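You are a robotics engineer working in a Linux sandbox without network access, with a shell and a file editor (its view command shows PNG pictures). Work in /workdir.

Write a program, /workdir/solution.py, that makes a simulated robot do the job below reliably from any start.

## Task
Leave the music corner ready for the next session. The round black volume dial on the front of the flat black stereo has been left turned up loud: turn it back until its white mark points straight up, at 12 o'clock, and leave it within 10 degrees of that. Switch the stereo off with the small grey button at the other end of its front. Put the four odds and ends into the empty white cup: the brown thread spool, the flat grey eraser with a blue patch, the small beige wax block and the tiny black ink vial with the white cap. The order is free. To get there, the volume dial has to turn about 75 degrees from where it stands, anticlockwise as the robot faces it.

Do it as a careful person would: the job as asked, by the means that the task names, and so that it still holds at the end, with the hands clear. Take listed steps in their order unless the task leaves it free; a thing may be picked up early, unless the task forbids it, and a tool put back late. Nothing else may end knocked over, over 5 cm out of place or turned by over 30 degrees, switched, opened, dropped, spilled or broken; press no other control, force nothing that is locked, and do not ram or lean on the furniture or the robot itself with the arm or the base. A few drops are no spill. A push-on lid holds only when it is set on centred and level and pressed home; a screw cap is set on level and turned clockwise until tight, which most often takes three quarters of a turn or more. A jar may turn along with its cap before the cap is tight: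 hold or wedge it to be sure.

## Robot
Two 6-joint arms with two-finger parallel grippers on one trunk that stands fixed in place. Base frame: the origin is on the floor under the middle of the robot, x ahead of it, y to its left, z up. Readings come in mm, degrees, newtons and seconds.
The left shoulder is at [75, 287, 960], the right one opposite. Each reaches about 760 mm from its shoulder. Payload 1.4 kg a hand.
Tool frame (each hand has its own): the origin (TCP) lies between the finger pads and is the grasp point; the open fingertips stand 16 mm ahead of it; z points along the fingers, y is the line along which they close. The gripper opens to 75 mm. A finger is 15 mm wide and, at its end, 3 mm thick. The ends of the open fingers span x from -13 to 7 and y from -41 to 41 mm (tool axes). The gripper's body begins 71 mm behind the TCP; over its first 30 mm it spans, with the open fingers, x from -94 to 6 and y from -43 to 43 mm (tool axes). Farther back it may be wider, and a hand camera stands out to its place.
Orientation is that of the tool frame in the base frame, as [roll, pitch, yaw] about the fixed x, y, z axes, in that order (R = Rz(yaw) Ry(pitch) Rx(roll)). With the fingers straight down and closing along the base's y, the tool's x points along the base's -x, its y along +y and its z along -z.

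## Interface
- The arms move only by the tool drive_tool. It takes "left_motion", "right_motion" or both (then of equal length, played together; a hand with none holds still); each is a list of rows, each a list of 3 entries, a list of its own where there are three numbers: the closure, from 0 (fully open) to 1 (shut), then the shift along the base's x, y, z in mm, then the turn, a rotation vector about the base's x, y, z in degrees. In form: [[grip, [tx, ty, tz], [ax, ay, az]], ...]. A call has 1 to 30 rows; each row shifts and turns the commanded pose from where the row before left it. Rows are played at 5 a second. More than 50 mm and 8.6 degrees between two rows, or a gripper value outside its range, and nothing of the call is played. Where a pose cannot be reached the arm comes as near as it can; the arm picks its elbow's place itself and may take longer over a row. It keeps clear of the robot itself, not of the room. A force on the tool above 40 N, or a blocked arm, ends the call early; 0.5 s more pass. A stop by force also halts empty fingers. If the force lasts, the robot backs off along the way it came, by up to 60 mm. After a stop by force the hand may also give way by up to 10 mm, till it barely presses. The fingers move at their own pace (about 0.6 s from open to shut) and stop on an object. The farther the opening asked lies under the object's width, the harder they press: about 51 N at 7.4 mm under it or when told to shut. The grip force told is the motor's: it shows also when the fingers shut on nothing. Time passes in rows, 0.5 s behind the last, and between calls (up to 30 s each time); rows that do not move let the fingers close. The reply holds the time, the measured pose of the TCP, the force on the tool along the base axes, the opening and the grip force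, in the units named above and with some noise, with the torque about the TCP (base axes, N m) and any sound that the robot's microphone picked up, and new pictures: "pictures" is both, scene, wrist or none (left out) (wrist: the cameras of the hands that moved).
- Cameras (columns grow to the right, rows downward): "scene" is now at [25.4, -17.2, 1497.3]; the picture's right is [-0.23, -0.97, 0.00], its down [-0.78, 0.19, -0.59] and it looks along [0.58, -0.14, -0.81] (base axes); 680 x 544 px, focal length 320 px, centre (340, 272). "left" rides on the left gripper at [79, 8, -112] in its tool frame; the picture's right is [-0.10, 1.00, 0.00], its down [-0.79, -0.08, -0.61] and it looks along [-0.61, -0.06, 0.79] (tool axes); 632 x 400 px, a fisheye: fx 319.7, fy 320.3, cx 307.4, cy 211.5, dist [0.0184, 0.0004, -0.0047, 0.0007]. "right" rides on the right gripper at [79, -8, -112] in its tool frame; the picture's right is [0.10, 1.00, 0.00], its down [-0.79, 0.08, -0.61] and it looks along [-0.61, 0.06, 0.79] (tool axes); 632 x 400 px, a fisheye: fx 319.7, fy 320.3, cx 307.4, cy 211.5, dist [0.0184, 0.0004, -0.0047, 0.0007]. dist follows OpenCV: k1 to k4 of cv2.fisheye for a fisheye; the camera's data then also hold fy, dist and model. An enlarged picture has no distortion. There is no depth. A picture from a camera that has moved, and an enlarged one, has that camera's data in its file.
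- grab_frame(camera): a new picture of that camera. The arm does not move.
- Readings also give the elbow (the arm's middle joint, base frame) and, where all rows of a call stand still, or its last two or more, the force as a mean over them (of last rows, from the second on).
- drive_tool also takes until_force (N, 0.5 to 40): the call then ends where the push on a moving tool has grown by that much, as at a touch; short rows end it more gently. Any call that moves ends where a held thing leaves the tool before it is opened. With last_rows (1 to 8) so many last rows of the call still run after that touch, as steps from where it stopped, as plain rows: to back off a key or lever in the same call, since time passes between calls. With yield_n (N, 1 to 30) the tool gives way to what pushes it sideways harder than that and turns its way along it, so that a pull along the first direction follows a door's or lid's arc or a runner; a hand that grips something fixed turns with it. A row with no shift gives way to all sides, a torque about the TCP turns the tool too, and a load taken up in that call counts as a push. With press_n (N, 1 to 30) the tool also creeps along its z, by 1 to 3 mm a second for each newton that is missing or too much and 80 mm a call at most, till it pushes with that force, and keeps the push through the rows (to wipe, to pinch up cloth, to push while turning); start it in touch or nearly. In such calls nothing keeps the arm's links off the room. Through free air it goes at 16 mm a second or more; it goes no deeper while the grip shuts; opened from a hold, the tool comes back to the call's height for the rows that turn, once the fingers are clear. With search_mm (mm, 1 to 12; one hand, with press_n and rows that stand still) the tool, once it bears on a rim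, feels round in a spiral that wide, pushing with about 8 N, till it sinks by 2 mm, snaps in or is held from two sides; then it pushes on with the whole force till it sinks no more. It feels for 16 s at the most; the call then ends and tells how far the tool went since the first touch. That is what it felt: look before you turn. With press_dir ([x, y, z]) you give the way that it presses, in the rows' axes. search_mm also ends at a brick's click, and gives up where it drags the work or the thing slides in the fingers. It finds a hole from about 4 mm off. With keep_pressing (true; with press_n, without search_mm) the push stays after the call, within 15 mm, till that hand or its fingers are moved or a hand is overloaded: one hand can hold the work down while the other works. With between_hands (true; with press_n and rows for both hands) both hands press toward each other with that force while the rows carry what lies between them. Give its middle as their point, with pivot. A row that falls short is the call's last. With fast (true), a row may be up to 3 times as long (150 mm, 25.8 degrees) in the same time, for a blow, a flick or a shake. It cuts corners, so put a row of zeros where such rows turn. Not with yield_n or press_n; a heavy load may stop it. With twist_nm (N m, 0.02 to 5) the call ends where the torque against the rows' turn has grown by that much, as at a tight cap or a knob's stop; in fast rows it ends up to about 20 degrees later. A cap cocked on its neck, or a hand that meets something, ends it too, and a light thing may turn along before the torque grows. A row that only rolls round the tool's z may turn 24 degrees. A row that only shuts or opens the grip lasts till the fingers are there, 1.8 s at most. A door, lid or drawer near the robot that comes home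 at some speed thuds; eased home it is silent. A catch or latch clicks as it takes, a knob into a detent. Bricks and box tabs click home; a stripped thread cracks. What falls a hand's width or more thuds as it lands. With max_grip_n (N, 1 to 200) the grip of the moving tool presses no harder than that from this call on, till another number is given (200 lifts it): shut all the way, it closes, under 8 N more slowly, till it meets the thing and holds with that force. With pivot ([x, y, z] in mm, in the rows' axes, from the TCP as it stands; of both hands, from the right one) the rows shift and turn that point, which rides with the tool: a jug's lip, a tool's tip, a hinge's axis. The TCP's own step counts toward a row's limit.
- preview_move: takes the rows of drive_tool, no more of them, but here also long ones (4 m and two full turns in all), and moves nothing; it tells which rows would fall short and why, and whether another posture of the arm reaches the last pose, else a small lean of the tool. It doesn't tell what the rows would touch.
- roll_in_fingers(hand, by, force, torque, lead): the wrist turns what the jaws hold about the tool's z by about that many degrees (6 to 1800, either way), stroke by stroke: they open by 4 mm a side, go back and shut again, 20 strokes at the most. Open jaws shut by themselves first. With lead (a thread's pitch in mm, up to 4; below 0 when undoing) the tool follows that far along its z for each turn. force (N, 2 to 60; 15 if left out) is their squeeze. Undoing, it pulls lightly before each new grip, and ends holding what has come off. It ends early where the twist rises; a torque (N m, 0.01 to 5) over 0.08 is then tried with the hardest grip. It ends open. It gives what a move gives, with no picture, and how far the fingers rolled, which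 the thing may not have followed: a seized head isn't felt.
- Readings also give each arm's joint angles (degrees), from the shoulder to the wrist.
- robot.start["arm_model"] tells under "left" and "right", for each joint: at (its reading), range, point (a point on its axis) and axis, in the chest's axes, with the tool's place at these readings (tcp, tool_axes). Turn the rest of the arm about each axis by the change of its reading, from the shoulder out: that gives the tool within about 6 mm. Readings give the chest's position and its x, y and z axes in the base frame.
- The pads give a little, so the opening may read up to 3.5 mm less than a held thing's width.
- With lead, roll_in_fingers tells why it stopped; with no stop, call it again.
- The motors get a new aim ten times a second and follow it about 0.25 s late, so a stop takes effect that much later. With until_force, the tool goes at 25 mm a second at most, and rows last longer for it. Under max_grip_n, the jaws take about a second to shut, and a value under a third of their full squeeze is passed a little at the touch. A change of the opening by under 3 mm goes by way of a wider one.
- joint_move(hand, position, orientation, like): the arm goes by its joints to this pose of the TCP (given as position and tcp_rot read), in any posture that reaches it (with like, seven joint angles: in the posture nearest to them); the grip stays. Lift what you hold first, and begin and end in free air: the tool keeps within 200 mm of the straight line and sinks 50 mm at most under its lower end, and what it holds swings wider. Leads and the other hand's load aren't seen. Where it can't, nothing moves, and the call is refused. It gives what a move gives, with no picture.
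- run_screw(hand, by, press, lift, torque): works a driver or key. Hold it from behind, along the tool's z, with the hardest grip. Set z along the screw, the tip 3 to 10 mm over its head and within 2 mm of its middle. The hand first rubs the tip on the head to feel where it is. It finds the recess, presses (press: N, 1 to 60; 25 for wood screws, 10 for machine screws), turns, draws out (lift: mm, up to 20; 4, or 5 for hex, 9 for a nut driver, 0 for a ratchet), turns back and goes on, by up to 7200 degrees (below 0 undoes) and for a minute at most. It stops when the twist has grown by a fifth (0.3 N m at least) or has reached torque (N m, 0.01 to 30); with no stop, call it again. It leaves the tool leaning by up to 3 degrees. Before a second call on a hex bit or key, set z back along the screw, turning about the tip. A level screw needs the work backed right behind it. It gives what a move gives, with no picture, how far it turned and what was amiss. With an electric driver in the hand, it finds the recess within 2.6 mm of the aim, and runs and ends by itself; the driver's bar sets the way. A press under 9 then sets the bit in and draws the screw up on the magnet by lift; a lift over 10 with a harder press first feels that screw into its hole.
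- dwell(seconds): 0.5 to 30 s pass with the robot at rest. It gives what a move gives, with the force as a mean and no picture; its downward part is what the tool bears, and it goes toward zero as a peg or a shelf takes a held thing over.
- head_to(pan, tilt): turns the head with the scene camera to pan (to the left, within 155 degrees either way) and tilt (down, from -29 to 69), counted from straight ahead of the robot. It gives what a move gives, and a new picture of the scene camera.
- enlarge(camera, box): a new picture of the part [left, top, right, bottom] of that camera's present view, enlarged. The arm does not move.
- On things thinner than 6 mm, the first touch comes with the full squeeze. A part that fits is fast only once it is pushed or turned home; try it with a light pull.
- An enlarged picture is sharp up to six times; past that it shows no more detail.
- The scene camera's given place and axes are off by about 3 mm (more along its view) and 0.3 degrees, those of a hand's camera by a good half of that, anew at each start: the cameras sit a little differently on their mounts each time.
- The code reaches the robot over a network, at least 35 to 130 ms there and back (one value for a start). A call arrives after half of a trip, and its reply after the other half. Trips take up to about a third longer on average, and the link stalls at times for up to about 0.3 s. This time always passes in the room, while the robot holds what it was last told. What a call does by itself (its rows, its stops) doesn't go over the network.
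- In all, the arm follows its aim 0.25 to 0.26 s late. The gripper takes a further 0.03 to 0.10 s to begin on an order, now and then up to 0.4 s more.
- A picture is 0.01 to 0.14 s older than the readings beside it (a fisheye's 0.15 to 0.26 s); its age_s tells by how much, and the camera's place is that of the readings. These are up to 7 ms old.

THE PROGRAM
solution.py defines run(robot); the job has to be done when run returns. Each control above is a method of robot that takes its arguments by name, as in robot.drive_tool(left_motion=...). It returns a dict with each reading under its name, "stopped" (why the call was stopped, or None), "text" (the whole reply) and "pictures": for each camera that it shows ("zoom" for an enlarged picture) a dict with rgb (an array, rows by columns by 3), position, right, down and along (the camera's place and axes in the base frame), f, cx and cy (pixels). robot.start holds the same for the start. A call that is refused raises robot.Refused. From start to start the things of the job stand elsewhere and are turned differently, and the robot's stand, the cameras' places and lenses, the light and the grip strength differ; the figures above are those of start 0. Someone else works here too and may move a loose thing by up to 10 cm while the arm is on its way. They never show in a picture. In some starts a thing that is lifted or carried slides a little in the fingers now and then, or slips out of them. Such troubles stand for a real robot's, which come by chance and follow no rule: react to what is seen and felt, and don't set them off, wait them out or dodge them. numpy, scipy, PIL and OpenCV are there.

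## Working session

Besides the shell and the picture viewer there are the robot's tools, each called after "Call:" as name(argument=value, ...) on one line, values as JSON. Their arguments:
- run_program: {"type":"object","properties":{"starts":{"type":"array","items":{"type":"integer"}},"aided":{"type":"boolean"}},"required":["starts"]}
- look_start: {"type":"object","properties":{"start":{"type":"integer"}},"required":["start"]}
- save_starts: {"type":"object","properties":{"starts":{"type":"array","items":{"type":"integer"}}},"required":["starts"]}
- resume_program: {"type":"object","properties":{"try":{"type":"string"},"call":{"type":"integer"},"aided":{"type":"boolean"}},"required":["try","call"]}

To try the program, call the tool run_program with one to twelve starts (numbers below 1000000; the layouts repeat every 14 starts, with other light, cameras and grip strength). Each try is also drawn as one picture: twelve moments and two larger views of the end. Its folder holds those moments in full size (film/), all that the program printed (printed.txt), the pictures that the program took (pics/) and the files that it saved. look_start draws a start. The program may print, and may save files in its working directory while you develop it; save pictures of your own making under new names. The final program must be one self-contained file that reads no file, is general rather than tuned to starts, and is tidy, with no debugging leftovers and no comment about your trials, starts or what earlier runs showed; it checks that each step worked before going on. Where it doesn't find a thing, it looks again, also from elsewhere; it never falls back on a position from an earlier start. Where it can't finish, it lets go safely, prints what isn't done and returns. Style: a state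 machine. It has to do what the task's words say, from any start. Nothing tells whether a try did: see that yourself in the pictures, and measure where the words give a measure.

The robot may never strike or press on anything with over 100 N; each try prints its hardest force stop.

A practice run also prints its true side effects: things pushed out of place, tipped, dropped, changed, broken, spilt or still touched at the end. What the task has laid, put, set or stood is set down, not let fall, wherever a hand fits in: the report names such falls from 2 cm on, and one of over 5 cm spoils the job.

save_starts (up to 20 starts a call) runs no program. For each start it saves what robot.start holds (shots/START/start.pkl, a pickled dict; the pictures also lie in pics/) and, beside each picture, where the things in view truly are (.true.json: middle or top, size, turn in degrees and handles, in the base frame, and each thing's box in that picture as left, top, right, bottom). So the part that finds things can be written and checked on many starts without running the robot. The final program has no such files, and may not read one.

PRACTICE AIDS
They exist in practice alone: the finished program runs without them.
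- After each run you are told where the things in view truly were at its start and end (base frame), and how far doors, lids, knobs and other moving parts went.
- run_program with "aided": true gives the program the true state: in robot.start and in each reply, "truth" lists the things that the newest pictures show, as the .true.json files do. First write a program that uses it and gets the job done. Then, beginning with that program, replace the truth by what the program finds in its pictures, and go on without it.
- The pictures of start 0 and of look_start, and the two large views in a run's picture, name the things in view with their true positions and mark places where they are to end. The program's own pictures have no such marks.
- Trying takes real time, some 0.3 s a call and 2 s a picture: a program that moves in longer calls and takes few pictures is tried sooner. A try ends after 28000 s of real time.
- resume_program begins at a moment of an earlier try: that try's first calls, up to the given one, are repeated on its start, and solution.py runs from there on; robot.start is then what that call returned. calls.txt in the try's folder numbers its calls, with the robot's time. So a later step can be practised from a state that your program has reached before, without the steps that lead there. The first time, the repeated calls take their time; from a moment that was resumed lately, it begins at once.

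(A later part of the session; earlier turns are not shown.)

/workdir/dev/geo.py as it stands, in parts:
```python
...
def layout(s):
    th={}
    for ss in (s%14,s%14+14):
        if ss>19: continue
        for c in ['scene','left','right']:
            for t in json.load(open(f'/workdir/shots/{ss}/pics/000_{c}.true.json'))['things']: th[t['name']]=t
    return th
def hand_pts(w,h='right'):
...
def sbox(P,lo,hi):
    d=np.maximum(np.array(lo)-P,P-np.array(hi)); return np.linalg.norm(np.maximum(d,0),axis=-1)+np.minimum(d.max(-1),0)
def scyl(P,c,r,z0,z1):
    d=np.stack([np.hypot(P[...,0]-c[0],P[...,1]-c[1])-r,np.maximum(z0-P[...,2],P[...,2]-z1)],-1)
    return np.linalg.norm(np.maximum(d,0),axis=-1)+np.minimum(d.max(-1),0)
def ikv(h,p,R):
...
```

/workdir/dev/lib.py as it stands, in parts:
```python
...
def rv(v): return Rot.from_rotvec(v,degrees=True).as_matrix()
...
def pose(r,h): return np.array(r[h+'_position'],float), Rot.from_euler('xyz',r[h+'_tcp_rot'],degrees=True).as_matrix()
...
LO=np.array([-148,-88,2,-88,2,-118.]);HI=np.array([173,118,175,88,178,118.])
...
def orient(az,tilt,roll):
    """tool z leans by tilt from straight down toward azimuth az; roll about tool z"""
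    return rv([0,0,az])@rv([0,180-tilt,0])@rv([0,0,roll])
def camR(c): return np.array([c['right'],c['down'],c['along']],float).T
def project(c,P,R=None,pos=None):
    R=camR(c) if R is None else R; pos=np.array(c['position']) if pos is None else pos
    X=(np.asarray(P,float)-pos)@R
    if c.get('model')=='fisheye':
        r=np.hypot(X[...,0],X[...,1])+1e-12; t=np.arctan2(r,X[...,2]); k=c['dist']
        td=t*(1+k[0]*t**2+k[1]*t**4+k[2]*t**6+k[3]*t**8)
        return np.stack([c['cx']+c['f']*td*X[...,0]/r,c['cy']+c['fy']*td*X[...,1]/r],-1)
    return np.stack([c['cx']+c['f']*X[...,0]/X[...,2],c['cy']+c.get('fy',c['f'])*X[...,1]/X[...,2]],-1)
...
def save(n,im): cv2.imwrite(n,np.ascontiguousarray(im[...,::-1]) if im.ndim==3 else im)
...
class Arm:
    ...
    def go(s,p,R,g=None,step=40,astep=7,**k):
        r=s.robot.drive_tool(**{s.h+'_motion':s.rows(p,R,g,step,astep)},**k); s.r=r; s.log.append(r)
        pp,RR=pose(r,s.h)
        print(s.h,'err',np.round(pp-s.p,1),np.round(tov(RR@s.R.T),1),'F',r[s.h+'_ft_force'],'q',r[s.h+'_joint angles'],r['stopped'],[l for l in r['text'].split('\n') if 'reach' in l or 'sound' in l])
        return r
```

```bash
cd /workdir/dev; cat > truecam.py <<'EOF'
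from geo import *
from scipy.optimize import least_squares
def thing_pts(t):
    c=np.array(t['centre'])
    if 'corners' in t: return np.array(t['corners'])
    if 'size' not in t: return None
    s=np.array(t['size'])/2
    if t['name'] in ('mixing cup','thread spool','ink vial','vial cap'):
        a=np.arange(0,6.28,0.1); P=np.array([(s[0]*np.cos(x),s[0]*np.sin(x),z) for x in a for z in (-s[2],s[2])])
        return c+P
    P=np.array([(i,j,k) for i in (-1,1) for j in (-1,1) for k in (-1,1)])*s
    return c+P@rv([0,0,t['yaw']]).T
def fit(c,things,verbose=False):
    obs=[(thing_pts(t),np.array(t['box']),t['name']) for t in things if 'box' in t and thing_pts(t) is not None]
    def res(x):
        R=rv(x[:3])@camR(c); p=c['position']+x[3:]
        o=[]
        for P,b,_ in obs:
            u=project(c,P,R,p); o+=list(np.r_[u.min(0),u.max(0)]-b)
        return np.array(o)
    s=least_squares(res,np.zeros(6),loss='soft_l1')
    if verbose:
        for o,r0,r in zip(obs,res(np.zeros(6)).reshape(-1,4),s.fun.reshape(-1,4)): print('   ',o[2],r0,r)
    return s.x,np.median(abs(s.fun)),len(obs)
if __name__=='__main__':
  np.set_printoptions(precision=1,suppress=True,linewidth=200)
  for s in range(20):
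    d=pickle.load(open(f'../shots/{s}/start.pkl','rb')); line=''
    for h in ('scene','right','left'):
        c=d['pictures'][h]; th=json.load(open(f'../shots/{s}/pics/000_{h}.true.json'))['things']
        x,e,n=fit(c,th,s==0 and h=='right')
        if h!='scene':
            p,R=pose(d,h); dt=c['position']+x[3:]+rv(x[:3])@(p-c['position'])-p
        else: dt=x[3:]
        line+=f' | {h} rot {x[:3]} d {dt} e {e:.1f} n {n}'
    print(s,line)
EOF
python3 truecam.py
```

```text
    thread spool [-6.8  2.2 -1.7  2. ] [-2.8  0.2  2.6 -0.4]
    mixing cup [-6.6 -0.8 -6.7  0.6] [ 1.  -1.4  0.  -0.4]
    wax block [-8.   0.6 -5.2  3.3] [-2.1 -0.3  1.5  1.8]
    ink vial [-10.9  -0.8  -5.9   6.3] [-3.8 -0.8  0.3  6.3]
    craft foam sheet [-2.   4.9 -4.7  8.1] [2.9 5.2 3.2 8.5]
    vial cap [-9.3 -0.3 -5.7 -0.6] [-2.1 -0.3  1.3 -0.7]
    craft foam sheet [  6.7   1.7 -14.3 -10.7] [  9.3  -0.4  -4.3 -10.3]
    blank pulpboard coaster [-5.9  1.5 -6.7 -1.4] [-3.   2.  -1.5 -0.2]
0  | scene rot [ 0.1 -0.7 -0. ] d [-12.8   3.4  -1.5] e 0.4 n 7 | right rot [1.5 0.1 0.4] d [ -0.8 -17.7   4.5] e 1.6 n 8 | left rot [6.1 3.  1.3] d [ 22.5 -14.5  31.2] e 1.5 n 8
1  | scene rot [-0.3  0.1 -0.3] d [-1.8  4.3  2.6] e 0.6 n 6 | right rot [ 3.5  0.8 -5.4] d [-16.4 -12.5   9.6] e 1.8 n 7 | left rot [ 2.9 -0.1  4.2] d [ -2.2 -14.6  20.6] e 0.7 n 7
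2  | scene rot [-0.2 -1.  -0.2] d [-23.3   4.6 -10. ] e 0.8 n 8 | right rot [0.1 0.3 0.5] d [ 0.8 -5.6  6.3] e 1.1 n 10 | left rot [1.2 1.5 1.2] d [ 2.3 -2.9 14. ] e 1.0 n 10
3  | scene rot [-0.5 -1.5 -0.2] d [-22.9  11.9 -10.7] e 0.5 n 8 | right rot [-0.2 -3.   2. ] d [-7.5 -7.6 -0.1] e 1.0 n 9 | left rot [-1.8  3.1 -2.8] d [ 24.2 -12.1  25.7] e 1.3 n 6
4  | scene rot [-0.  -0.2 -0.2] d [-6.3  4.4  1.3] e 0.5 n 9 | right rot [5.3 0.4 2.3] d [ 1.6 -5.7 13.2] e 1.4 n 8 | left rot [2.3 1.6 1. ] d [ 2.  -4.2 13.5] e 1.0 n 8
5  | scene rot [-0.3 -1.9 -0.3] d [-27.1   6.5 -14.3] e 0.4 n 8 | right rot [ 0.7 -0.3 -0. ] d [-4.6 -4.8  4.7] e 0.9 n 9 | left rot [8.1 3.4 3. ] d [ 1.9 -4.8 32.9] e 1.6 n 9
6  | scene rot [-1.2 -6.1  1. ] d [-91.1   8.9 -63.7] e 0.9 n 8 | right rot [-2.   0.2  3.3] d [-5.7 -2.4 -8.5] e 1.1 n 10 | left rot [ 4.5  4.4 -4.5] d [15.1  0.9 23.8] e 1.2 n 7
7  | scene rot [-0.2 -1.   0.1] d [-11.8   0.5  -8.1] e 0.6 n 11 | right rot [-1.7 -1.2  2.9] d [ 0.7 -9.8  6.8] e 0.8 n 10 | left rot [-1.6  2.6 -7. ] d [ 33.3 -17.7 -24.5] e 1.4 n 9
8  | scene rot [-0.4 -0.3 -0.4] d [-3.2  3.8 -1.2] e 0.5 n 6 | right rot [-2.3  1.6  2.1] d [  2.4 -11.6  -0.1] e 1.0 n 9 | left rot [1.7 1.6 2. ] d [  8.7 -23.6  24.6] e 1.5 n 9
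9  | scene rot [-0.1  0.7 -0.4] d [0.6 4.6 9.1] e 0.4 n 9 | right rot [-1.5  1.8 -2. ] d [-1.3 -7.3  4. ] e 1.0 n 9 | left rot [-1.   1.3  4. ] d [13.1 -0.3 12.6] e 1.4 n 10
10  | scene rot [-0.3 -0.4 -0. ] d [-5.4  4.9 -8.6] e 0.8 n 8 | right rot [ 0.3 -1.9 -1.5] d [-1.9  3.8 -7. ] e 0.8 n 9 | left rot [1.7 0.8 3.2] d [  4.5 -13.2  22.8] e 1.2 n 9
11  | scene rot [-0.6 -1.8 -0.6] d [-24.3   6.  -14.3] e 0.6 n 11 | right rot [3.3 0.5 0. ] d [-0.7 -3.4  7.4] e 0.8 n 10 | left rot [2.2 5.1 2.9] d [17.4 -6.5 26.1] e 1.2 n 9
12  | scene rot [-0.  -2.1  0.2] d [-25.   -2.1 -14. ] e 0.4 n 6 | right rot [ 0.4 -0.3  0.6] d [ -2.8 -15.    8.5] e 1.4 n 8 | left rot [3.7 0.1 2.9] d [ -0.4 -17.4  16. ] e 1.3 n 7
13  | scene rot [-0.7 -0.9 -0.1] d [-14.4  10.   -4.4] e 0.9 n 8 | right rot [-1.2  2.7  1.3] d [ 7.5 -9.9  5.5] e 0.8 n 10 | left rot [ 0.6  0.9 -1.6] d [ 6.5 -4.3 13. ] e 0.8 n 9
14  | scene rot [ 0.5 -2.9  0.1] d [-36.   -2.1 -20.4] e 0.7 n 7 | right rot [ 0.6 -0.4  0. ] d [ 1.7 -9.1  1.2] e 1.8 n 8 | left rot [ 3.6  3.7 -0.1] d [11.6  6.7 17.2] e 1.1 n 9
15  | scene rot [-0.3 -0.5 -0.2] d [-4.6  1.  -5.8] e 0.4 n 9 | right rot [ 1.9  0.9 -5.7] d [1.1 1.4 0. ] e 0.9 n 9 | left rot [ 1.4 -0.   3.8] d [ 4.3 -6.9 11.5] e 0.9 n 9
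16  | scene rot [ 0.3 -1.5  0.1] d [-25.8  -9.5  -2.4] e 0.4 n 9 | right rot [-0.   0.7  0.2] d [ 3.1 -2.5  2.7] e 1.1 n 9 | left rot [1.7 1.  1.3] d [-1.9 -7.8 15.3] e 1.3 n 9
17  | scene rot [-0.  -0.4 -0.1] d [-1.8 -0.  -8.4] e 0.5 n 6 | right rot [ 1.4 -3.   3.5] d [ -2.3 -18.1  -3.7] e 2.0 n 8 | left rot [-1.6  2.9 -2.4] d [ 16.4 -13.2  24.8] e 1.5 n 5
18  | scene rot [ 0.2 -0.7  0.2] d [-15.7  -5.1   1.9] e 0.3 n 8 | right rot [ 5.5 -0.4  2.9] d [ 0.6 -9.  14.9] e 1.4 n 10 | left rot [0.1 5.8 0.1] d [23.9  2.8 28.1] e 1.5 n 9
19  | scene rot [-0.6 -1.8 -0.3] d [-24.7  14.1 -14.3] e 0.4 n 6 | right rot [ 0.5 -0.1  0.2] d [-0.6 -6.4 -2.4] e 1.5 n 7 | left rot [8.7 3.7 3.5] d [  4.4 -10.9  30.1] e 2.1 n 8
```

```bash
cd /workdir/dev; cat > t5.py <<'EOF'
from geo import *
import itertools
np.set_printoptions(precision=1,suppress=True,linewidth=200)
def grip_R(az,el,t):
    # az: heading of the hand (perpendicular to closing direction), el: elevation of tool y, t: tilt about tool y
    az,el,t=np.broadcast_arrays(az,el,t); z=0*az
    return rv(np.stack([z,z,az],-1))@rv(np.stack([el,z,z],-1))@rv(np.stack([z,180-t,z],-1))
for s in range(14):
    th=layout(s); D=np.array(th['volume dial']['centre']); C=th['mixing cup']['centre']
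    if 'eraser' not in th: continue
    E=np.array(th['eraser']['centre']); yaw=th['eraser']['yaw']
    print(s,E[:2],'cup',C[:2]-E[:2],'dial',D[:2]-E[:2],'yaw',(yaw+90)%180-90)
    for w,off in ((22,90),(45,0)):
        g=np.array(list(itertools.product((0,180),range(-40,41,5),range(-20,21,4),range(-20,60,4))),float)
        R=grip_R(yaw+off+g[:,0]+g[:,1],g[:,2],g[:,3])
        H,nf=hand_pts(w+20)
        p=E-R@np.array([2,0,14.]); 
        q,slack=ikv('right',p,R); m=np.minimum(q-LO,HI-q).min(-1)
        k=(slack>4)&(m>3); g,R,p,q=g[k],R[k],p[k],q[k]
        P=p[:,None]+H@R.transpose(0,2,1)
        d=np.minimum(np.minimum(scyl(P,C,42,760,832),sbox(P,[D[0]+13,D[1]-33,760],[D[0]+273,D[1]+367,832])),sbox(P,D-[8,16,16],D+[14,16,16])).min(1)
        cl=np.minimum(d,P[:,nf:,2].min(1)-760)
        cost=(g[:,1]/(20 if w==22 else 12))**2+(g[:,2]*w/22/8)**2+((g[:,3]-20)/60)**2+100*(cl<7)
        if len(cost):
            i=np.argmin(cost); print('     w',w,'mis,el,tilt',g[i,1:],'cl %.0f cost %.1f'%(cl[i],cost[i]),q[i])
EOF
python3 t5.py
```

```text
0 [ 671. -189.] cup [-115.   -7.] dial [35. 36.] yaw 1.0
     w 22 mis,el,tilt [-20.  -4.  52.] cl 9 cost 1.5 [  0.7  80.4  29.   44.1  43.3 -60.7]
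     w 45 mis,el,tilt [25.  4. 36.] cl 9 cost 5.5 [  7.2  71.1  43.1  32.1  75.9 -13.2]
1 [ 640. -203.] cup [-221.  110.] dial [30. 85.] yaw -14.0
     w 22 mis,el,tilt [-5.  0. 44.] cl 33 cost 0.2 [  1.   75.9  33.9  51.9  49.3 -63.1]
     w 45 mis,el,tilt [ 0.  0. 28.] cl 14 cost 0.0 [ 11.3  69.2  43.7  41.4 101.6  22.7]
2 [ 614. -235.] cup [-113.  153.] dial [ 56. 117.] yaw -53.0
     w 22 mis,el,tilt [ 0.  0. 20.] cl 59 cost 0.0 [  5.7  70.6  39.   53.1  79.8 -29.7]
     w 45 mis,el,tilt [ 0.  0. 24.] cl 17 cost 0.0 [  9.6  75.5  29.2  63.7 111.2  60.4]
3 [ 667. -166.] cup [-132.  132.] dial [74. 48.] yaw -54.0
     w 22 mis,el,tilt [ 0.  0. 36.] cl 53 cost 0.1 [  9.6  71.5  42.1  33.4  74.9 -21.9]
     w 45 mis,el,tilt [25.  4. 36.] cl 10 cost 5.5 [ 16.2  75.6  33.3  41.7 112.2  40.6]
4 [ 605. -192.] cup [-73.  58.] dial [65. 74.] yaw 53.0
     w 22 mis,el,tilt [ 0.  0. 20.] cl 17 cost 0.0 [ 12.7  74.5  31.   61.3 105.1  47.9]
     w 45 mis,el,tilt [10.  0. 52.] cl 8 cost 1.0 [  0.8  56.2  78.6  14.4  45.8 -49.5]
5 [ 603. -232.] cup [-92. 147.] dial [103.  79.] yaw 12.0
     w 22 mis,el,tilt [ 0.  4. 20.] cl 19 cost 0.2 [  9.   74.5  30.7  69.7 109.8  86.8]
     w 45 mis,el,tilt [ 0.  0. 20.] cl 61 cost 0.0 [ 7.  64.1 52.2 43.8 88.3 -4.7]
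6 [ 587. -280.] cup [-30. 217.] dial [154. 162.] yaw -18.0
     w 22 mis,el,tilt [ 0.  0. 20.] cl 85 cost 0.0 [  0.3  67.3  45.   61.2  71.  -70.6]
     w 45 mis,el,tilt [ 0.  0. 20.] cl 85 cost 0.0 [ 2.9 58.7 62.5 40.  97.  19.7]
7 [ 712. -250.] cup [-163.  111.] dial [-7. 97.] yaw 20.0
     w 22 mis,el,tilt [10. 20. 48.] cl 9 cost 6.7 [ 11.5  75.9  40.   28.4 129.2  67.4]
     w 45 mis,el,tilt [ 0.  0. 40.] cl 26 cost 0.1 [  2.2  78.8  29.4  33.1  78.7 -13.8]
9 [ 634. -306.] cup [-109.  158.] dial [ 36. 188.] yaw 20.0
     w 22 mis,el,tilt [10.  4. 24.] cl 16 cost 0.5 [  1.5  75.6  29.4  59.7 109.1  59.8]
     w 45 mis,el,tilt [ 0.  0. 24.] cl 80 cost 0.0 [ -1.8  69.2  42.7  45.6  81.3 -20. ]
10 [ 709. -331.] cup [-116.  229.] dial [ 32. 213.] yaw -25.0
     w 22 mis,el,tilt [-20.  -4.  52.] cl 10 cost 1.5 [-10.5  77.2  37.3  27.3  51.3 -43.6]
     w 45 mis,el,tilt [ 0.  0. 40.] cl 43 cost 0.1 [  0.3  79.4  28.1  35.4 106.   19.9]
11 [ 634. -202.] cup [-139.  107.] dial [71. 49.] yaw -67.0
     w 22 mis,el,tilt [ 0.  0. 24.] cl 50 cost 0.0 [  8.9  72.2  36.8  47.6  84.3 -12.9]
     w 45 mis,el,tilt [ 15.  -4. -12.] cl 16 cost 2.9 [  16.9   75.3   33.2   63.3   99.7 -111.4]
12 [ 611. -343.] cup [-56. 171.] dial [ 95. 190.] yaw 38.0
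     w 22 mis,el,tilt [ 0.  0. 20.] cl 33 cost 0.0 [ -3.   72.3  35.3  58.9 105.   47.2]
     w 45 mis,el,tilt [ 0.  0. 20.] cl 75 cost 0.0 [ -5.8  70.8  38.4  56.   76.3 -42. ]
13 [ 555. -248.] cup [-42. 103.] dial [115. 130.] yaw -78.0
     w 22 mis,el,tilt [ 0.  0. 20.] cl 21 cost 0.0 [ 5.8 51.  77.5 31.6 87.9 -5.9]
     w 45 mis,el,tilt [ 0.  0. 20.] cl 35 cost 0.0 [  3.9  63.8  51.8  67.4  70.2 -98.6]
```

```bash
cd /workdir; cat >> dev/geo.py <<'EOF'
def grip_R(az,el,t):
    az,el,t=np.broadcast_arrays(az,el,t); z=0*az
    return rv(np.stack([z,z,az],-1))@rv(np.stack([el,z,z],-1))@rv(np.stack([z,180-t,z],-1))
def zoom_at(robot,c,P,k):
    u=project(c,P); w,h=340/k,272/k
    u=np.clip(u,[w,h],[680-w,544-h])
    return robot.enlarge(camera='scene',box=[round(u[0]-w),round(u[1]-h),round(u[0]+w),round(u[1]+h)])['pictures']['zoom']
def park(robot,L,A):
    L.go([240,340,970],orient(15,5,0)); A.go([240,-360,970],orient(-15,5,0))
EOF
cat > solution.py <<'EOF'
import sys; sys.path.insert(0,'/workdir/dev')
from geo import *
np.set_printoptions(precision=1,suppress=True)
def run(robot):
    log=[robot.start]; out={}
    L=Arm(robot,'left',log); A=Arm(robot,'right',log)
    park(robot,L,A)
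    r=robot.head_to(pan=-7,tilt=52); c=r['pictures']['scene']
    T={t['name']:t for t in r['truth']} if isinstance(r['truth'],list) else r['truth']
    out['truth']=T; out['scene']=c
    out['z2']=zoom_at(robot,c,[580,-70,760],2.2)
    out['z3']=zoom_at(robot,c,[570,-150,760],3.5)
    out['dial']=zoom_at(robot,c,T['volume dial']['centre'],6)
    out['button']=zoom_at(robot,c,T['stereo power button']['centre'],6)
    out['views']=[]
    for n,tilt,daz in (('wax block',20,0),('thread spool',36,0),('ink vial',20,-30),('mixing cup',28,0),('eraser',42,25)):
        P=np.array(T[n]['centre']); az=np.degrees(np.arctan2(P[1]+300,P[0]-60))+daz
        R=grip_R(az,0,tilt)
        for z in (930,880 if n in('mixing cup','eraser') else 850):
            p=np.array([P[0],P[1],z])-[20*np.cos(np.radians(az)),20*np.sin(np.radians(az)),0]
            r=A.go(p,R,g=0.3); r=A.go(p,R,pictures='wrist'); out['views'].append((n,'right',r))
        A.go([p[0],p[1],930],R)
    A.go([240,-360,970],orient(-15,5,0))
    B=np.array(T['stereo power button']['centre'])
    for d in (80,30):
        L.go(B+[-d,0,d],grip_R(-5,0,50)); r=L.go(L.p,L.R,pictures='wrist'); out['views'].append(('button','left',r))
    pickle.dump(out,open('out.pkl','wb'))
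EOF
```

```text
(no output)
```

Call:
run_program(starts=[0,10,15], aided=true)

```text
start 0: the program ran to its end; ended at 41 s after 37 calls; force stops 0; side effects: none; picture: runs/005_start0/film.png
truly, at the start (base frame, mm): thread spool middle [566.0, -28.0, 778.0], turned -45.0 degrees; mixing cup middle [556.0, -196.0, 796.0], turned -57.0 degrees; eraser middle [671.0, -189.0, 766.0], turned 1.0 degrees; wax block middle [491.0, -116.0, 783.0], turned -34.0 degrees; ink vial middle [509.0, -268.0, 777.0], turned -45.0 degrees; volume dial middle [706.0, -153.0, 786.0], turned to 75.0 degrees (shut -120.0, open 120.0); stereo power button middle [714.0, 192.0, 786.0], slid to -0.0 (shut 0.0, open 4.0); craft foam sheet middle [389.0, -304.0, 761.0]; vial cap middle [509.0, -269.0, 793.0], turned -45.0 degrees; craft foam sheet middle [269.0, -424.0, 761.0]; blank pulpboard coaster middle [485.0, -456.0, 761.0], turned -40.0 degrees
truly, at the end (base frame, mm): thread spool middle [566.0, -28.0, 778.0], turned -45.0 degrees; mixing cup middle [556.0, -196.0, 796.0], turned -57.0 degrees; eraser middle [671.0, -189.0, 766.0], turned 1.0 degrees; wax block middle [491.0, -116.0, 783.0], turned -34.0 degrees; ink vial middle [509.0, -268.0, 777.0], turned -45.0 degrees; volume dial middle [706.0, -153.0, 786.0], turned to 75.0 degrees (shut -120.0, open 120.0); stereo power button middle [714.0, 192.0, 786.0], slid to -0.0 (shut 0.0, open 4.0); craft foam sheet middle [269.0, -424.0, 761.0]; stereo receiver middle [844.0, 18.0, 796.0], turned -90.0 degrees; craft foam sheet middle [389.0, -304.0, 761.0]; ink pad middle [403.0, -530.0, 767.0], turned -45.0 degrees; rubber stamp middle [354.0, -587.0, 799.0], turned -35.0 degrees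; vial cap middle [509.0, -269.0, 793.0], turned -45.0 degrees; blank pulpboard coaster middle [485.0, -456.0, 761.0], turned -40.0 degrees; baren middle [39.0, -562.0, 790.0], turned -45.0 degrees; paper sheet middle [232.0, -695.0, 760.0]
truly, parts that move: volume dial turns from -120 (shut) to 120 (open) degrees: 75 at the start, 75 to 75 on the way, 75 at the end; stereo power button slides from 0 (shut) to 4 (open) mm: -0 at the start, -0 to -0 on the way, -0 at the end
rr [ 2.  -1.1  7.8] [ 0.4 -0.5 -0.3] F [-0.6, -0.1, 1.8] q [28.0, 44.7, 0.0, 75.3, 23.4, 90.0, 0.2] None []
right err [ -0.1  -2.6 -11.3] [-0.4  1.  -0.4] F [0.8, 0.2, -3.7] q [28.0, 43.0, 0.0, 63.5, 38.6, 90.0, 0.2] None []
right err [ 0.2  1.  -5.8] [0.  0.9 0.4] F [-2.1, 0.6, -2.4] q [6.6, 29.7, 0.0, 79.2, 54.8, 100.4, 30.6] None []
right err [ 0.2  0.9 -5.6] [-0.   0.8  0.4] F [3.1, 0.1, -1.2] q [6.6, 29.7, 0.0, 79.2, 54.8, 100.4, 30.6] None []
right err [1.6 0.5 7.4] [ 0.2 -0.7  0.3] F [0.9, 1.1, 2.7] q [6.5, 31.7, 0.0, 91.8, 38.5, 100.4, 30.5] None []
right err [1.5 0.5 7.4] [ 0.2 -0.7  0.3] F [0.1, 1.2, 1.5] q [6.5, 31.7, 0.0, 91.8, 38.6, 100.4, 30.5] None []
right err [-1.7 -0.  -5.5] [0.  0.9 0.3] F [-0.3, 0.5, -2.1] q [6.5, 29.2, 0.0, 79.9, 54.6, 100.4, 30.5] None []
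right err [-3.2 -3.   1.9] [-0.   0.2 -0.8] F [-9.2, -2.2, -3.1] q [11.6, 31.6, 0.0, 76.7, 43.9, 90.3, 0.6] None []
right err [-3.2 -3.   2.1] [-0.   0.2 -0.8] F [-5.0, -1.1, -1.6] q [11.6, 31.6, 0.0, 76.7, 43.9, 90.3, 0.6] None []
right err [ 1.6 -1.7  7.1] [ 0.  -0.5 -0.6] F [1.1, 0.1, 2.0] q [11.7, 33.9, 0.0, 83.6, 34.0, 90.3, 0.3] None []
right err [ 1.5 -1.6  7.1] [-0.  -0.4 -0.6] F [0.0, -0.3, 1.6] q [11.7, 33.9, 0.0, 83.6, 34.1, 90.3, 0.3] None []
right err [ -1.9  -2.2 -10.2] [-0.4  1.2 -0.5] F [-0.3, -0.7, -3.0] q [11.7, 33.3, 0.0, 76.4, 43.6, 90.3, 0.3] None []
right err [-0.6  2.1  7.5] [-0.2 -0.5 -0.2] F [0.5, 0.0, 0.7] q [6.1, 54.6, 0.0, 41.1, 45.6, 71.2, -22.5] None []
right err [-0.6  1.7  7.3] [-0.2 -0.5 -0.2] F [-6.6, -1.2, -1.1] q [6.1, 54.7, 0.0, 41.1, 45.6, 71.2, -22.6] None []
right err [1.  1.7 6. ] [-0.1 -0.5 -0.1] F [6.0, 0.2, 2.1] q [6.1, 54.6, 0.0, 52.9, 33.9, 71.2, -22.6] None []
right err [0.8 1.6 5.6] [-0.2 -0.4 -0.1] F [3.0, 0.9, 1.4] q [6.1, 54.6, 0.0, 52.9, 33.9, 71.2, -22.6] None []
right err [0.9 1.5 5. ] [-0.1 -0.7 -0.2] F [-9.0, -0.3, -2.5] q [6.0, 54.9, 0.0, 41.3, 45.0, 71.2, -22.6] None []
right err [ 2.   1.5 -0.3] [ 0.2 -0.3  0. ] F [2.8, -1.3, 2.9] q [-17.6, -12.9, 0.0, 117.6, 70.1, 89.5, -2.6] None []
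left err [-1.6  0.6  3.8] [-0.3 -0.2  0.2] F [-4.0, 1.1, 1.7] q [11.8, 41.5, 0.0, 85.7, 2.8, 95.2, 4.7] None []
left err [-1.6  0.6  3.8] [-0.3 -0.2  0.3] F [-5.2, 1.5, 1.4] q [11.8, 41.5, 0.0, 85.7, 2.8, 95.2, 4.7] None []
left err [-0.2 -1.9  7.1] [-0.3 -1.   0.1] F [-10.6, 1.2, 1.7] q [10.9, 57.0, 0.0, 68.9, 3.2, 94.5, 3.9] None []
left err [-0.1 -1.8  7.2] [-0.3 -1.   0.1] F [-6.3, 1.2, 1.2] q [10.9, 57.0, 0.0, 68.9, 3.2, 94.6, 3.9] None []

start 10: the program ran to its end; ended at 44 s after 37 calls; force stops 0; side effects: none; picture: runs/005_start10/film.png
truly, at the start (base frame, mm): thread spool middle [601.0, 7.0, 778.0], turned -45.0 degrees; mixing cup middle [593.0, -102.0, 796.0], turned 144.0 degrees; eraser middle [709.0, -331.0, 766.0], turned 155.0 degrees; wax block middle [489.0, -159.0, 783.0], turned -102.0 degrees; ink vial middle [545.0, -233.0, 777.0], turned -45.0 degrees; volume dial middle [741.0, -118.0, 786.0], turned to 75.0 degrees (shut -120.0, open 120.0); craft foam sheet middle [424.0, -269.0, 761.0]; craft foam sheet middle [304.0, -389.0, 761.0]; vial cap middle [545.0, -233.0, 793.0], turned -45.0 degrees; blank pulpboard coaster middle [520.0, -421.0, 761.0], turned -40.0 degrees; ink pad middle [439.0, -495.0, 767.0], turned -45.0 degrees
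truly, at the end (base frame, mm): thread spool middle [601.0, 7.0, 778.0], turned -45.0 degrees; mixing cup middle [593.0, -102.0, 796.0], turned 144.0 degrees; eraser middle [709.0, -331.0, 766.0], turned 155.0 degrees; wax block middle [489.0, -159.0, 783.0], turned -102.0 degrees; ink vial middle [545.0, -233.0, 777.0], turned -45.0 degrees; volume dial middle [741.0, -118.0, 786.0], turned to 75.0 degrees (shut -120.0, open 120.0); stereo power button middle [750.0, 227.0, 786.0], slid to -0.0 (shut 0.0, open 4.0); craft foam sheet middle [304.0, -389.0, 761.0]; stereo receiver middle [880.0, 53.0, 796.0], turned -90.0 degrees; craft foam sheet middle [424.0, -269.0, 761.0]; baren middle [74.0, -527.0, 790.0], turned -45.0 degrees; rubber stamp middle [389.0, -551.0, 799.0], turned -35.0 degrees; blank pulpboard coaster middle [520.0, -421.0, 761.0], turned -40.0 degrees; vial cap middle [545.0, -233.0, 793.0], turned -45.0 degrees; paper sheet middle [267.0, -660.0, 760.0]; stereo cord middle [1139.0, 138.0, 783.0]
truly, parts that move: volume dial turns from -120 (shut) to 120 (open) degrees: 75 at the start, 75 to 75 on the way, 75 at the end; stereo power button slides from 0 (shut) to 4 (open) mm: -0 at the start, -0 to -0 on the way, -0 at the end
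 [-4.8, -2.6, -0.8] q [29.4, 59.5, 0.0, 31.2, 52.6, 89.9, 0.2] None []
right err [-0.2  0.5 -6.6] [0.3 0.5 0.6] F [-0.5, -0.4, -1.1] q [10.0, 39.2, 0.0, 64.3, 59.7, 99.9, 30.1] None []
right err [ 0.  -0.2 -6.5] [0.3 0.5 0.5] F [3.2, 0.4, -0.2] q [9.9, 39.2, 0.0, 64.3, 59.7, 99.9, 30.1] None []
right err [2.1 0.1 9.2] [ 0.7 -1.1  0.4] F [1.0, 1.6, 2.7] q [9.9, 39.9, 0.0, 78.1, 43.5, 99.9, 30.1] None []
right err [1.8 0.5 9.1] [ 0.7 -1.1  0.5] F [0.3, 0.6, 2.0] q [9.9, 39.9, 0.0, 78.1, 43.5, 99.9, 30.2] None []
right err [ -1.5  -0.7 -11.4] [0.  1.3 0.4] F [-0.6, -1.1, -3.1] q [9.9, 39.7, 0.0, 64.4, 59.9, 100.1, 30.2] None []
right err [-0.1 -3.7  2.3] [ 0.  -0.5 -0.6] F [-8.1, -3.9, -2.9] q [20.1, 49.7, 0.0, 46.3, 55.5, 90.2, 0.1] None []
right err [-0.1 -3.   2.2] [ 0.  -0.5 -0.5] F [-6.5, -2.7, -1.5] q [20.2, 49.7, 0.0, 46.3, 55.5, 90.3, 0.1] None []
right err [ 2.5 -1.5  6.4] [ 0.1 -0.8 -0.5] F [7.4, 1.5, 1.0] q [20.2, 49.7, 0.0, 56.9, 44.6, 90.3, 0.2] None []
right err [ 2.2 -1.9  5.3] [ 0.1 -0.7 -0.5] F [-1.0, -0.3, -0.2] q [20.2, 49.7, 0.0, 57.0, 44.6, 90.2, 0.2] None []
right err [ 0.1 -2.   2.2] [-0.  -0.4 -0.5] F [-6.7, -2.3, -2.4] q [20.2, 50.1, 0.0, 45.7, 55.8, 90.3, 0.2] None []
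right err [-16.   30.    5.2] [-0.8  1.1 -0.6] F [3.5, -0.2, -1.1] q [-3.7, 66.4, 0.0, 18.3, 57.4, 74.0, -20.0] None ['right hand out of reach, approached as far as the arm can: row 7 (row 7: the arm is stretched; short by 37.0 mm and 2.0 degrees)']
right err [-17.6  30.7  -3.3] [-0.7  2.2 -0.4] F [2.4, 0.3, 0.1] q [-3.7, 66.3, 0.0, 20.0, 56.9, 74.0, -20.0] None []
right err [-24.4  32.5 -19.4] [-0.7  3.9 -0.4] F [1.8, -0.1, -1.2] q [-3.5, 60.8, 0.0, 45.2, 39.0, 74.0, -20.0] None []
right err [-24.2  32.1 -19.4] [-0.7  3.9 -0.5] F [1.0, 0.7, -2.8] q [-3.6, 60.8, 0.0, 45.1, 39.0, 74.0, -20.0] None []
right err [-15.5  31.1   9.6] [-0.9  0.2 -0.5] F [-2.3, 0.4, 1.3] q [-3.6, 63.2, 0.0, 24.0, 54.0, 74.0, -20.0] None []
right err [-12.6  32.5  -0.6] [0.5 1.3 0.2] F [1.6, -0.4, 2.1] q [-10.3, -16.2, 0.0, 120.3, 72.3, 90.2, 4.5] None []
left err [-5.5  0.7  3.9] [-0.1  0.2  0.5] F [-9.7, 2.0, 1.0] q [7.2, 47.4, 0.0, 74.8, 7.9, 92.0, 1.9] None []
left err [-5.3  0.6  4.1] [-0.2  0.1  0.5] F [-5.8, 1.7, 0.3] q [7.2, 47.5, 0.0, 74.8, 7.9, 92.0, 1.9] None []
left err [-1.8 -2.7  5. ] [-0.1 -0.6  0.2] F [-14.8, 1.5, 2.0] q [6.9, 65.5, 0.0, 52.5, 11.4, 91.6, 1.3] None []
left err [-1.7 -2.6  5.3] [-0.1 -0.7  0.2] F [-8.8, 0.9, 0.5] q [6.9, 65.5, 0.0, 52.5, 11.4, 91.7, 1.3] None []

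start 15: the program ran to its end; ended at 42 s after 37 calls; force stops 0; side effects: none; picture: runs/005_start15/film.png
truly, at the start (base frame, mm): thread spool middle [530.0, 7.0, 778.0], turned -45.0 degrees; mixing cup middle [419.0, -93.0, 796.0], turned -135.0 degrees; eraser middle [640.0, -203.0, 766.0], turned 166.0 degrees; wax block middle [445.0, 4.0, 783.0], turned -66.0 degrees; ink vial middle [474.0, -233.0, 777.0], turned -45.0 degrees; volume dial middle [670.0, -118.0, 786.0], turned to 75.0 degrees (shut -120.0, open 120.0); stereo power button middle [679.0, 227.0, 786.0], slid to -0.0 (shut 0.0, open 4.0); craft foam sheet middle [354.0, -269.0, 761.0]; vial cap middle [474.0, -233.0, 793.0], turned -45.0 degrees; craft foam sheet middle [233.0, -389.0, 761.0]; blank pulpboard coaster middle [449.0, -421.0, 761.0], turned -40.0 degrees; ink pad middle [368.0, -495.0, 767.0], turned -45.0 degrees
truly, at the end (base frame, mm): thread spool middle [530.0, 7.0, 778.0], turned -45.0 degrees; mixing cup middle [419.0, -93.0, 796.0], turned -135.0 degrees; eraser middle [640.0, -203.0, 766.0], turned 166.0 degrees; wax block middle [445.0, 4.0, 783.0], turned -66.0 degrees; ink vial middle [474.0, -233.0, 777.0], turned -45.0 degrees; volume dial middle [670.0, -118.0, 786.0], turned to 75.0 degrees (shut -120.0, open 120.0); stereo power button middle [679.0, 227.0, 786.0], slid to -0.0 (shut 0.0, open 4.0); craft foam sheet middle [233.0, -389.0, 761.0]; stereo receiver middle [809.0, 53.0, 796.0], turned -90.0 degrees; craft foam sheet middle [354.0, -269.0, 761.0]; ink pad middle [368.0, -495.0, 767.0], turned -45.0 degrees; rubber stamp middle [318.0, -551.0, 799.0], turned -35.0 degrees; blank pulpboard coaster middle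 [449.0, -421.0, 761.0], turned -40.0 degrees; vial cap middle [474.0, -233.0, 793.0], turned -45.0 degrees; baren middle [4.0, -527.0, 790.0], turned -45.0 degrees; paper sheet middle [196.0, -660.0, 760.0]
truly, parts that move: volume dial turns from -120 (shut) to 120 (open) degrees: 75 at the start, 75 to 75 on the way, 75 at the end; stereo power button slides from 0 (shut) to 4 (open) mm: -0 at the start, -0 to -0 on the way, -0 at the end
.9  8.4] [ 0.4 -0.6 -0.1] F [-0.5, 0.4, 1.2] q [33.4, 41.5, 0.0, 80.9, 21.0, 90.2, 0.2] None []
right err [-1.4 -0.2 -7.3] [-0.4  0.6 -0.1] F [-2.3, -0.3, -2.9] q [33.3, 38.9, 0.0, 69.7, 36.1, 90.1, 0.1] None []
right err [ 2.8  1.9 -1.7] [ 0.2 -0.2  0.6] F [7.4, 2.2, 2.0] q [11.9, 22.1, 0.0, 89.5, 51.0, 100.3, 30.6] None []
right err [ 2.8  1.8 -1.8] [ 0.2 -0.2  0.6] F [4.4, 1.4, -0.2] q [11.9, 22.2, 0.0, 89.5, 51.0, 100.3, 30.6] None []
right err [1.8 2.2 6.1] [ 0.4 -0.7  0.5] F [-2.5, -0.9, 1.2] q [12.0, 25.8, 0.0, 101.3, 35.1, 100.3, 30.7] None []
right err [1.8 2.2 6.1] [ 0.4 -0.7  0.5] F [0.1, 0.7, 0.7] q [12.0, 25.8, 0.0, 101.3, 35.1, 100.3, 30.7] None []
right err [-0.9  0.8 -5. ] [0.1 0.7 0.5] F [-0.3, -0.5, -2.4] q [11.9, 22.3, 0.0, 89.9, 51.5, 100.3, 30.6] None []
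right err [ 2.1 -2.1 -2.3] [-0.2  0.4 -0.5] F [-1.4, -0.8, -1.2] q [29.6, 12.6, 0.0, 104.2, 35.8, 90.1, 0.1] None []
right err [ 2.1 -2.1 -2.2] [-0.3  0.4 -0.6] F [1.7, 0.1, -0.7] q [29.6, 12.6, 0.0, 104.2, 35.8, 90.1, 0.1] None []
right err [ 2.7 -0.5  4.6] [ 0.1 -0.3 -0.5] F [1.2, 0.1, 3.1] q [29.7, 15.1, 0.0, 111.5, 25.1, 90.2, 0.2] None []
right err [ 2.6 -0.5  4.5] [ 0.1 -0.3 -0.5] F [0.2, 0.6, 1.5] q [29.7, 15.1, 0.0, 111.5, 25.2, 90.2, 0.2] None []
right err [ 0.5 -2.1 -6.7] [-0.4  0.5 -0.4] F [-2.5, -2.0, -3.3] q [29.7, 12.5, 0.0, 105.1, 35.0, 90.2, 0.1] None []
right err [-0.8  1.7  6. ] [ 0.  -0.5 -0.2] F [6.3, 0.3, 2.2] q [4.9, 43.0, 0.0, 62.3, 36.1, 70.8, -22.7] None []
right err [-0.8  0.5  6. ] [ 0.  -0.5 -0.3] F [-3.0, 0.5, -0.9] q [4.8, 43.0, 0.0, 62.3, 36.1, 70.8, -22.7] None []
right err [0.8 0.5 9.8] [ 0.  -0.6 -0.3] F [-0.2, 0.4, 1.9] q [4.8, 44.7, 0.0, 70.1, 26.6, 70.8, -22.7] None []
right err [0.5 0.8 9. ] [ 0.1 -0.5 -0.3] F [-0.6, 1.4, 1.8] q [4.8, 44.6, 0.0, 70.2, 26.5, 70.8, -22.7] None []
right err [ -3.2   0.5 -12.7] [-0.1  1.4 -0.3] F [-2.8, -0.7, -3.2] q [4.8, 44.6, 0.0, 63.0, 35.7, 70.8, -22.7] None []
right err [3.1 1.7 0.6] [ 0.4 -0.3 -0.2] F [4.3, 0.3, 2.2] q [-17.7, -12.7, 0.0, 117.3, 70.2, 89.3, -2.5] None []
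left err [-3.1  1.4  0. ] [-0.4  0.3  0.2] F [-8.6, 1.2, 0.8] q [8.1, 33.7, 0.0, 99.6, -3.0, 92.2, 2.5] None []
left err [-2.7  1.5  0.4] [-0.4  0.3  0.2] F [-5.2, 0.5, 0.5] q [8.1, 33.8, 0.0, 99.5, -3.0, 92.2, 2.5] None []
left err [-1.7 -1.5  2.6] [-0.4  0.1 -0.1] F [-10.1, 0.3, 1.7] q [7.5, 48.8, 0.0, 85.2, -3.8, 91.7, 1.9] None []
left err [-1.2 -0.6  3.1] [-0.1  0.  -0.1] F [-6.1, 0.1, 1.4] q [7.5, 48.8, 0.0, 85.1, -3.8, 91.8, 1.7] None []
```

```bash
cd /workdir/dev; cat > t6.py <<'EOF'
from geo import *
o=pickle.load(open('../runs/005_start0/out.pkl','rb'))
V=[v[2]['pictures'][v[1]]['rgb'] for v in o['views']]
im=np.vstack([np.hstack([V[1],V[3],V[5]]),np.hstack([V[7],V[9],V[11]])])
save('o.png',cv2.resize(im,None,fx=0.85,fy=0.85,interpolation=cv2.INTER_AREA))
ims=[]
for s in (10,15):
    o=pickle.load(open(f'../runs/005_start{s}/out.pkl','rb')); ims+=[o['z2']['rgb']]
save('o2.png',np.hstack(ims))
print(o['views'][-1][2]['truth'][-3:])
EOF
python3 t6.py
```

```text
[{'name': 'baren', 'centre': [4.0, -527.0, 790.0], 'size': [100.0, 100.0, 60.0], 'yaw': -45.0, 'tilt': 0, 'foot_top_z': [760.0, 820.0]}, {'name': 'paper sheet', 'centre': [196.0, -660.0, 760.0], 'corners': [[371.0, -679.0, 760.0], [171.0, -485.0, 760.0], [21.0, -641.0, 760.0], [222.0, -834.0, 760.0]], 'top_z': 761.0}, {'name': 'paint bottle', 'centre': [535.0, -592.0, 1091.0], 'size': [33.0, 33.0, 96.0], 'yaw': -26.0, 'tilt': 0, 'foot_top_z': [1043.0, 1139.0]}]
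```

View /workdir/dev/o.png

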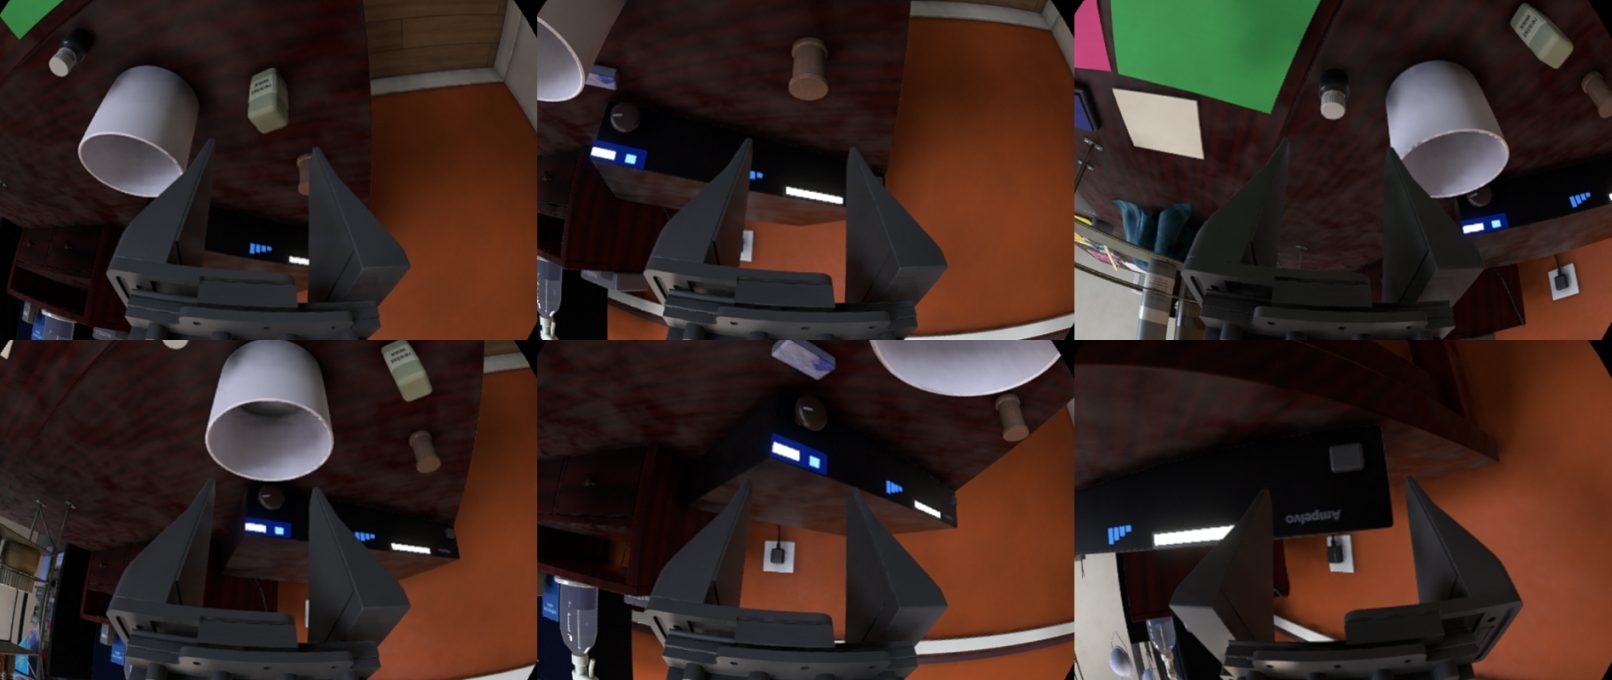

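View /workdir/dev/o2.png

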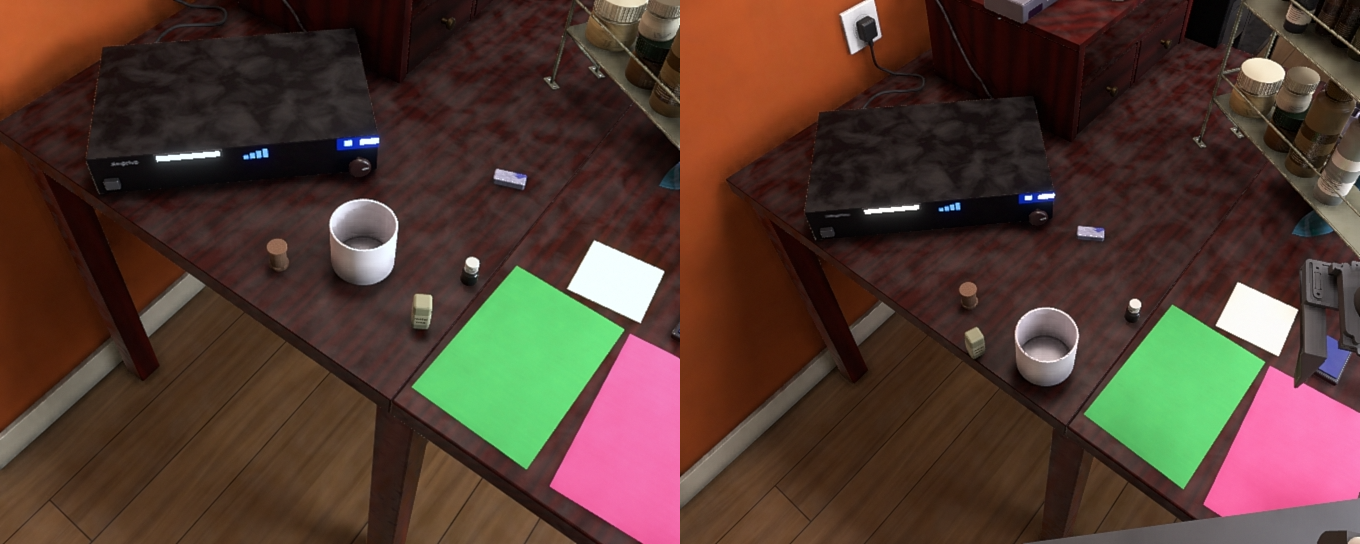

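```bash
cd /workdir/dev; cat > al.py <<'EOF'
from geo import *
from scipy.optimize import least_squares
X0,X1,Y0,Y1=300,950,-500,300
GX,GY=np.meshgrid(np.arange(X0,X1,1.),np.arange(Y0,Y1,1.),indexing='ij')
G=np.stack([GX,GY,np.full_like(GX,760)],-1)
def flat(c,R=None,pos=None,blur=0):
    uv=project(c,G,R,pos).astype(np.float32)-0.5
    R=camR(c) if R is None else R; pos=c['position'] if pos is None else pos
    im=c['rgb'].astype(np.float32)
    if blur: im=cv2.GaussianBlur(im,(0,0),blur)
    o=cv2.remap(im,uv[...,0],uv[...,1],cv2.INTER_LINEAR)
    h,w=im.shape[:2]
    ok=(uv[...,0]>1)&(uv[...,0]<w-2)&(uv[...,1]>1)&(uv[...,1]<h-2)&((G-pos)@R[:,2]>0)
    return o,ok,uv
def band(o,ok,s1=1.2,s2=7):
    L=np.log(o+6); f=np.stack([L[...,0],(L[...,1]+L[...,2])/2],-1)
    m=ok.astype(np.float32)[...,None]
    g=lambda s:cv2.GaussianBlur(f*m,(0,0),s)/(cv2.GaussianBlur(m,(0,0),s)[...,None]+1e-4)
    return (g(s1)-g(s2))*m
if __name__=='__main__':
    o=pickle.load(open('../runs/005_start0/out.pkl','rb'))
    ref,ok,_=flat(o['z2']); ims=[band(ref,ok)]
    for i in (0,3,5):
        v=o['views'][i]; c=v[2]['pictures'][v[1]]; a,ok,_=flat(c); ims.append(band(a,ok))
    ims=[np.clip(128+im[::-1,::-1,:][150:600,150:700]*500,0,255).astype(np.uint8) for im in ims]
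    save('o.png',np.vstack([np.hstack([i[...,k] for i in ims[:3]]) for k in (0,1)]))
EOF
python3 al.py
```

```text
(no output)
```

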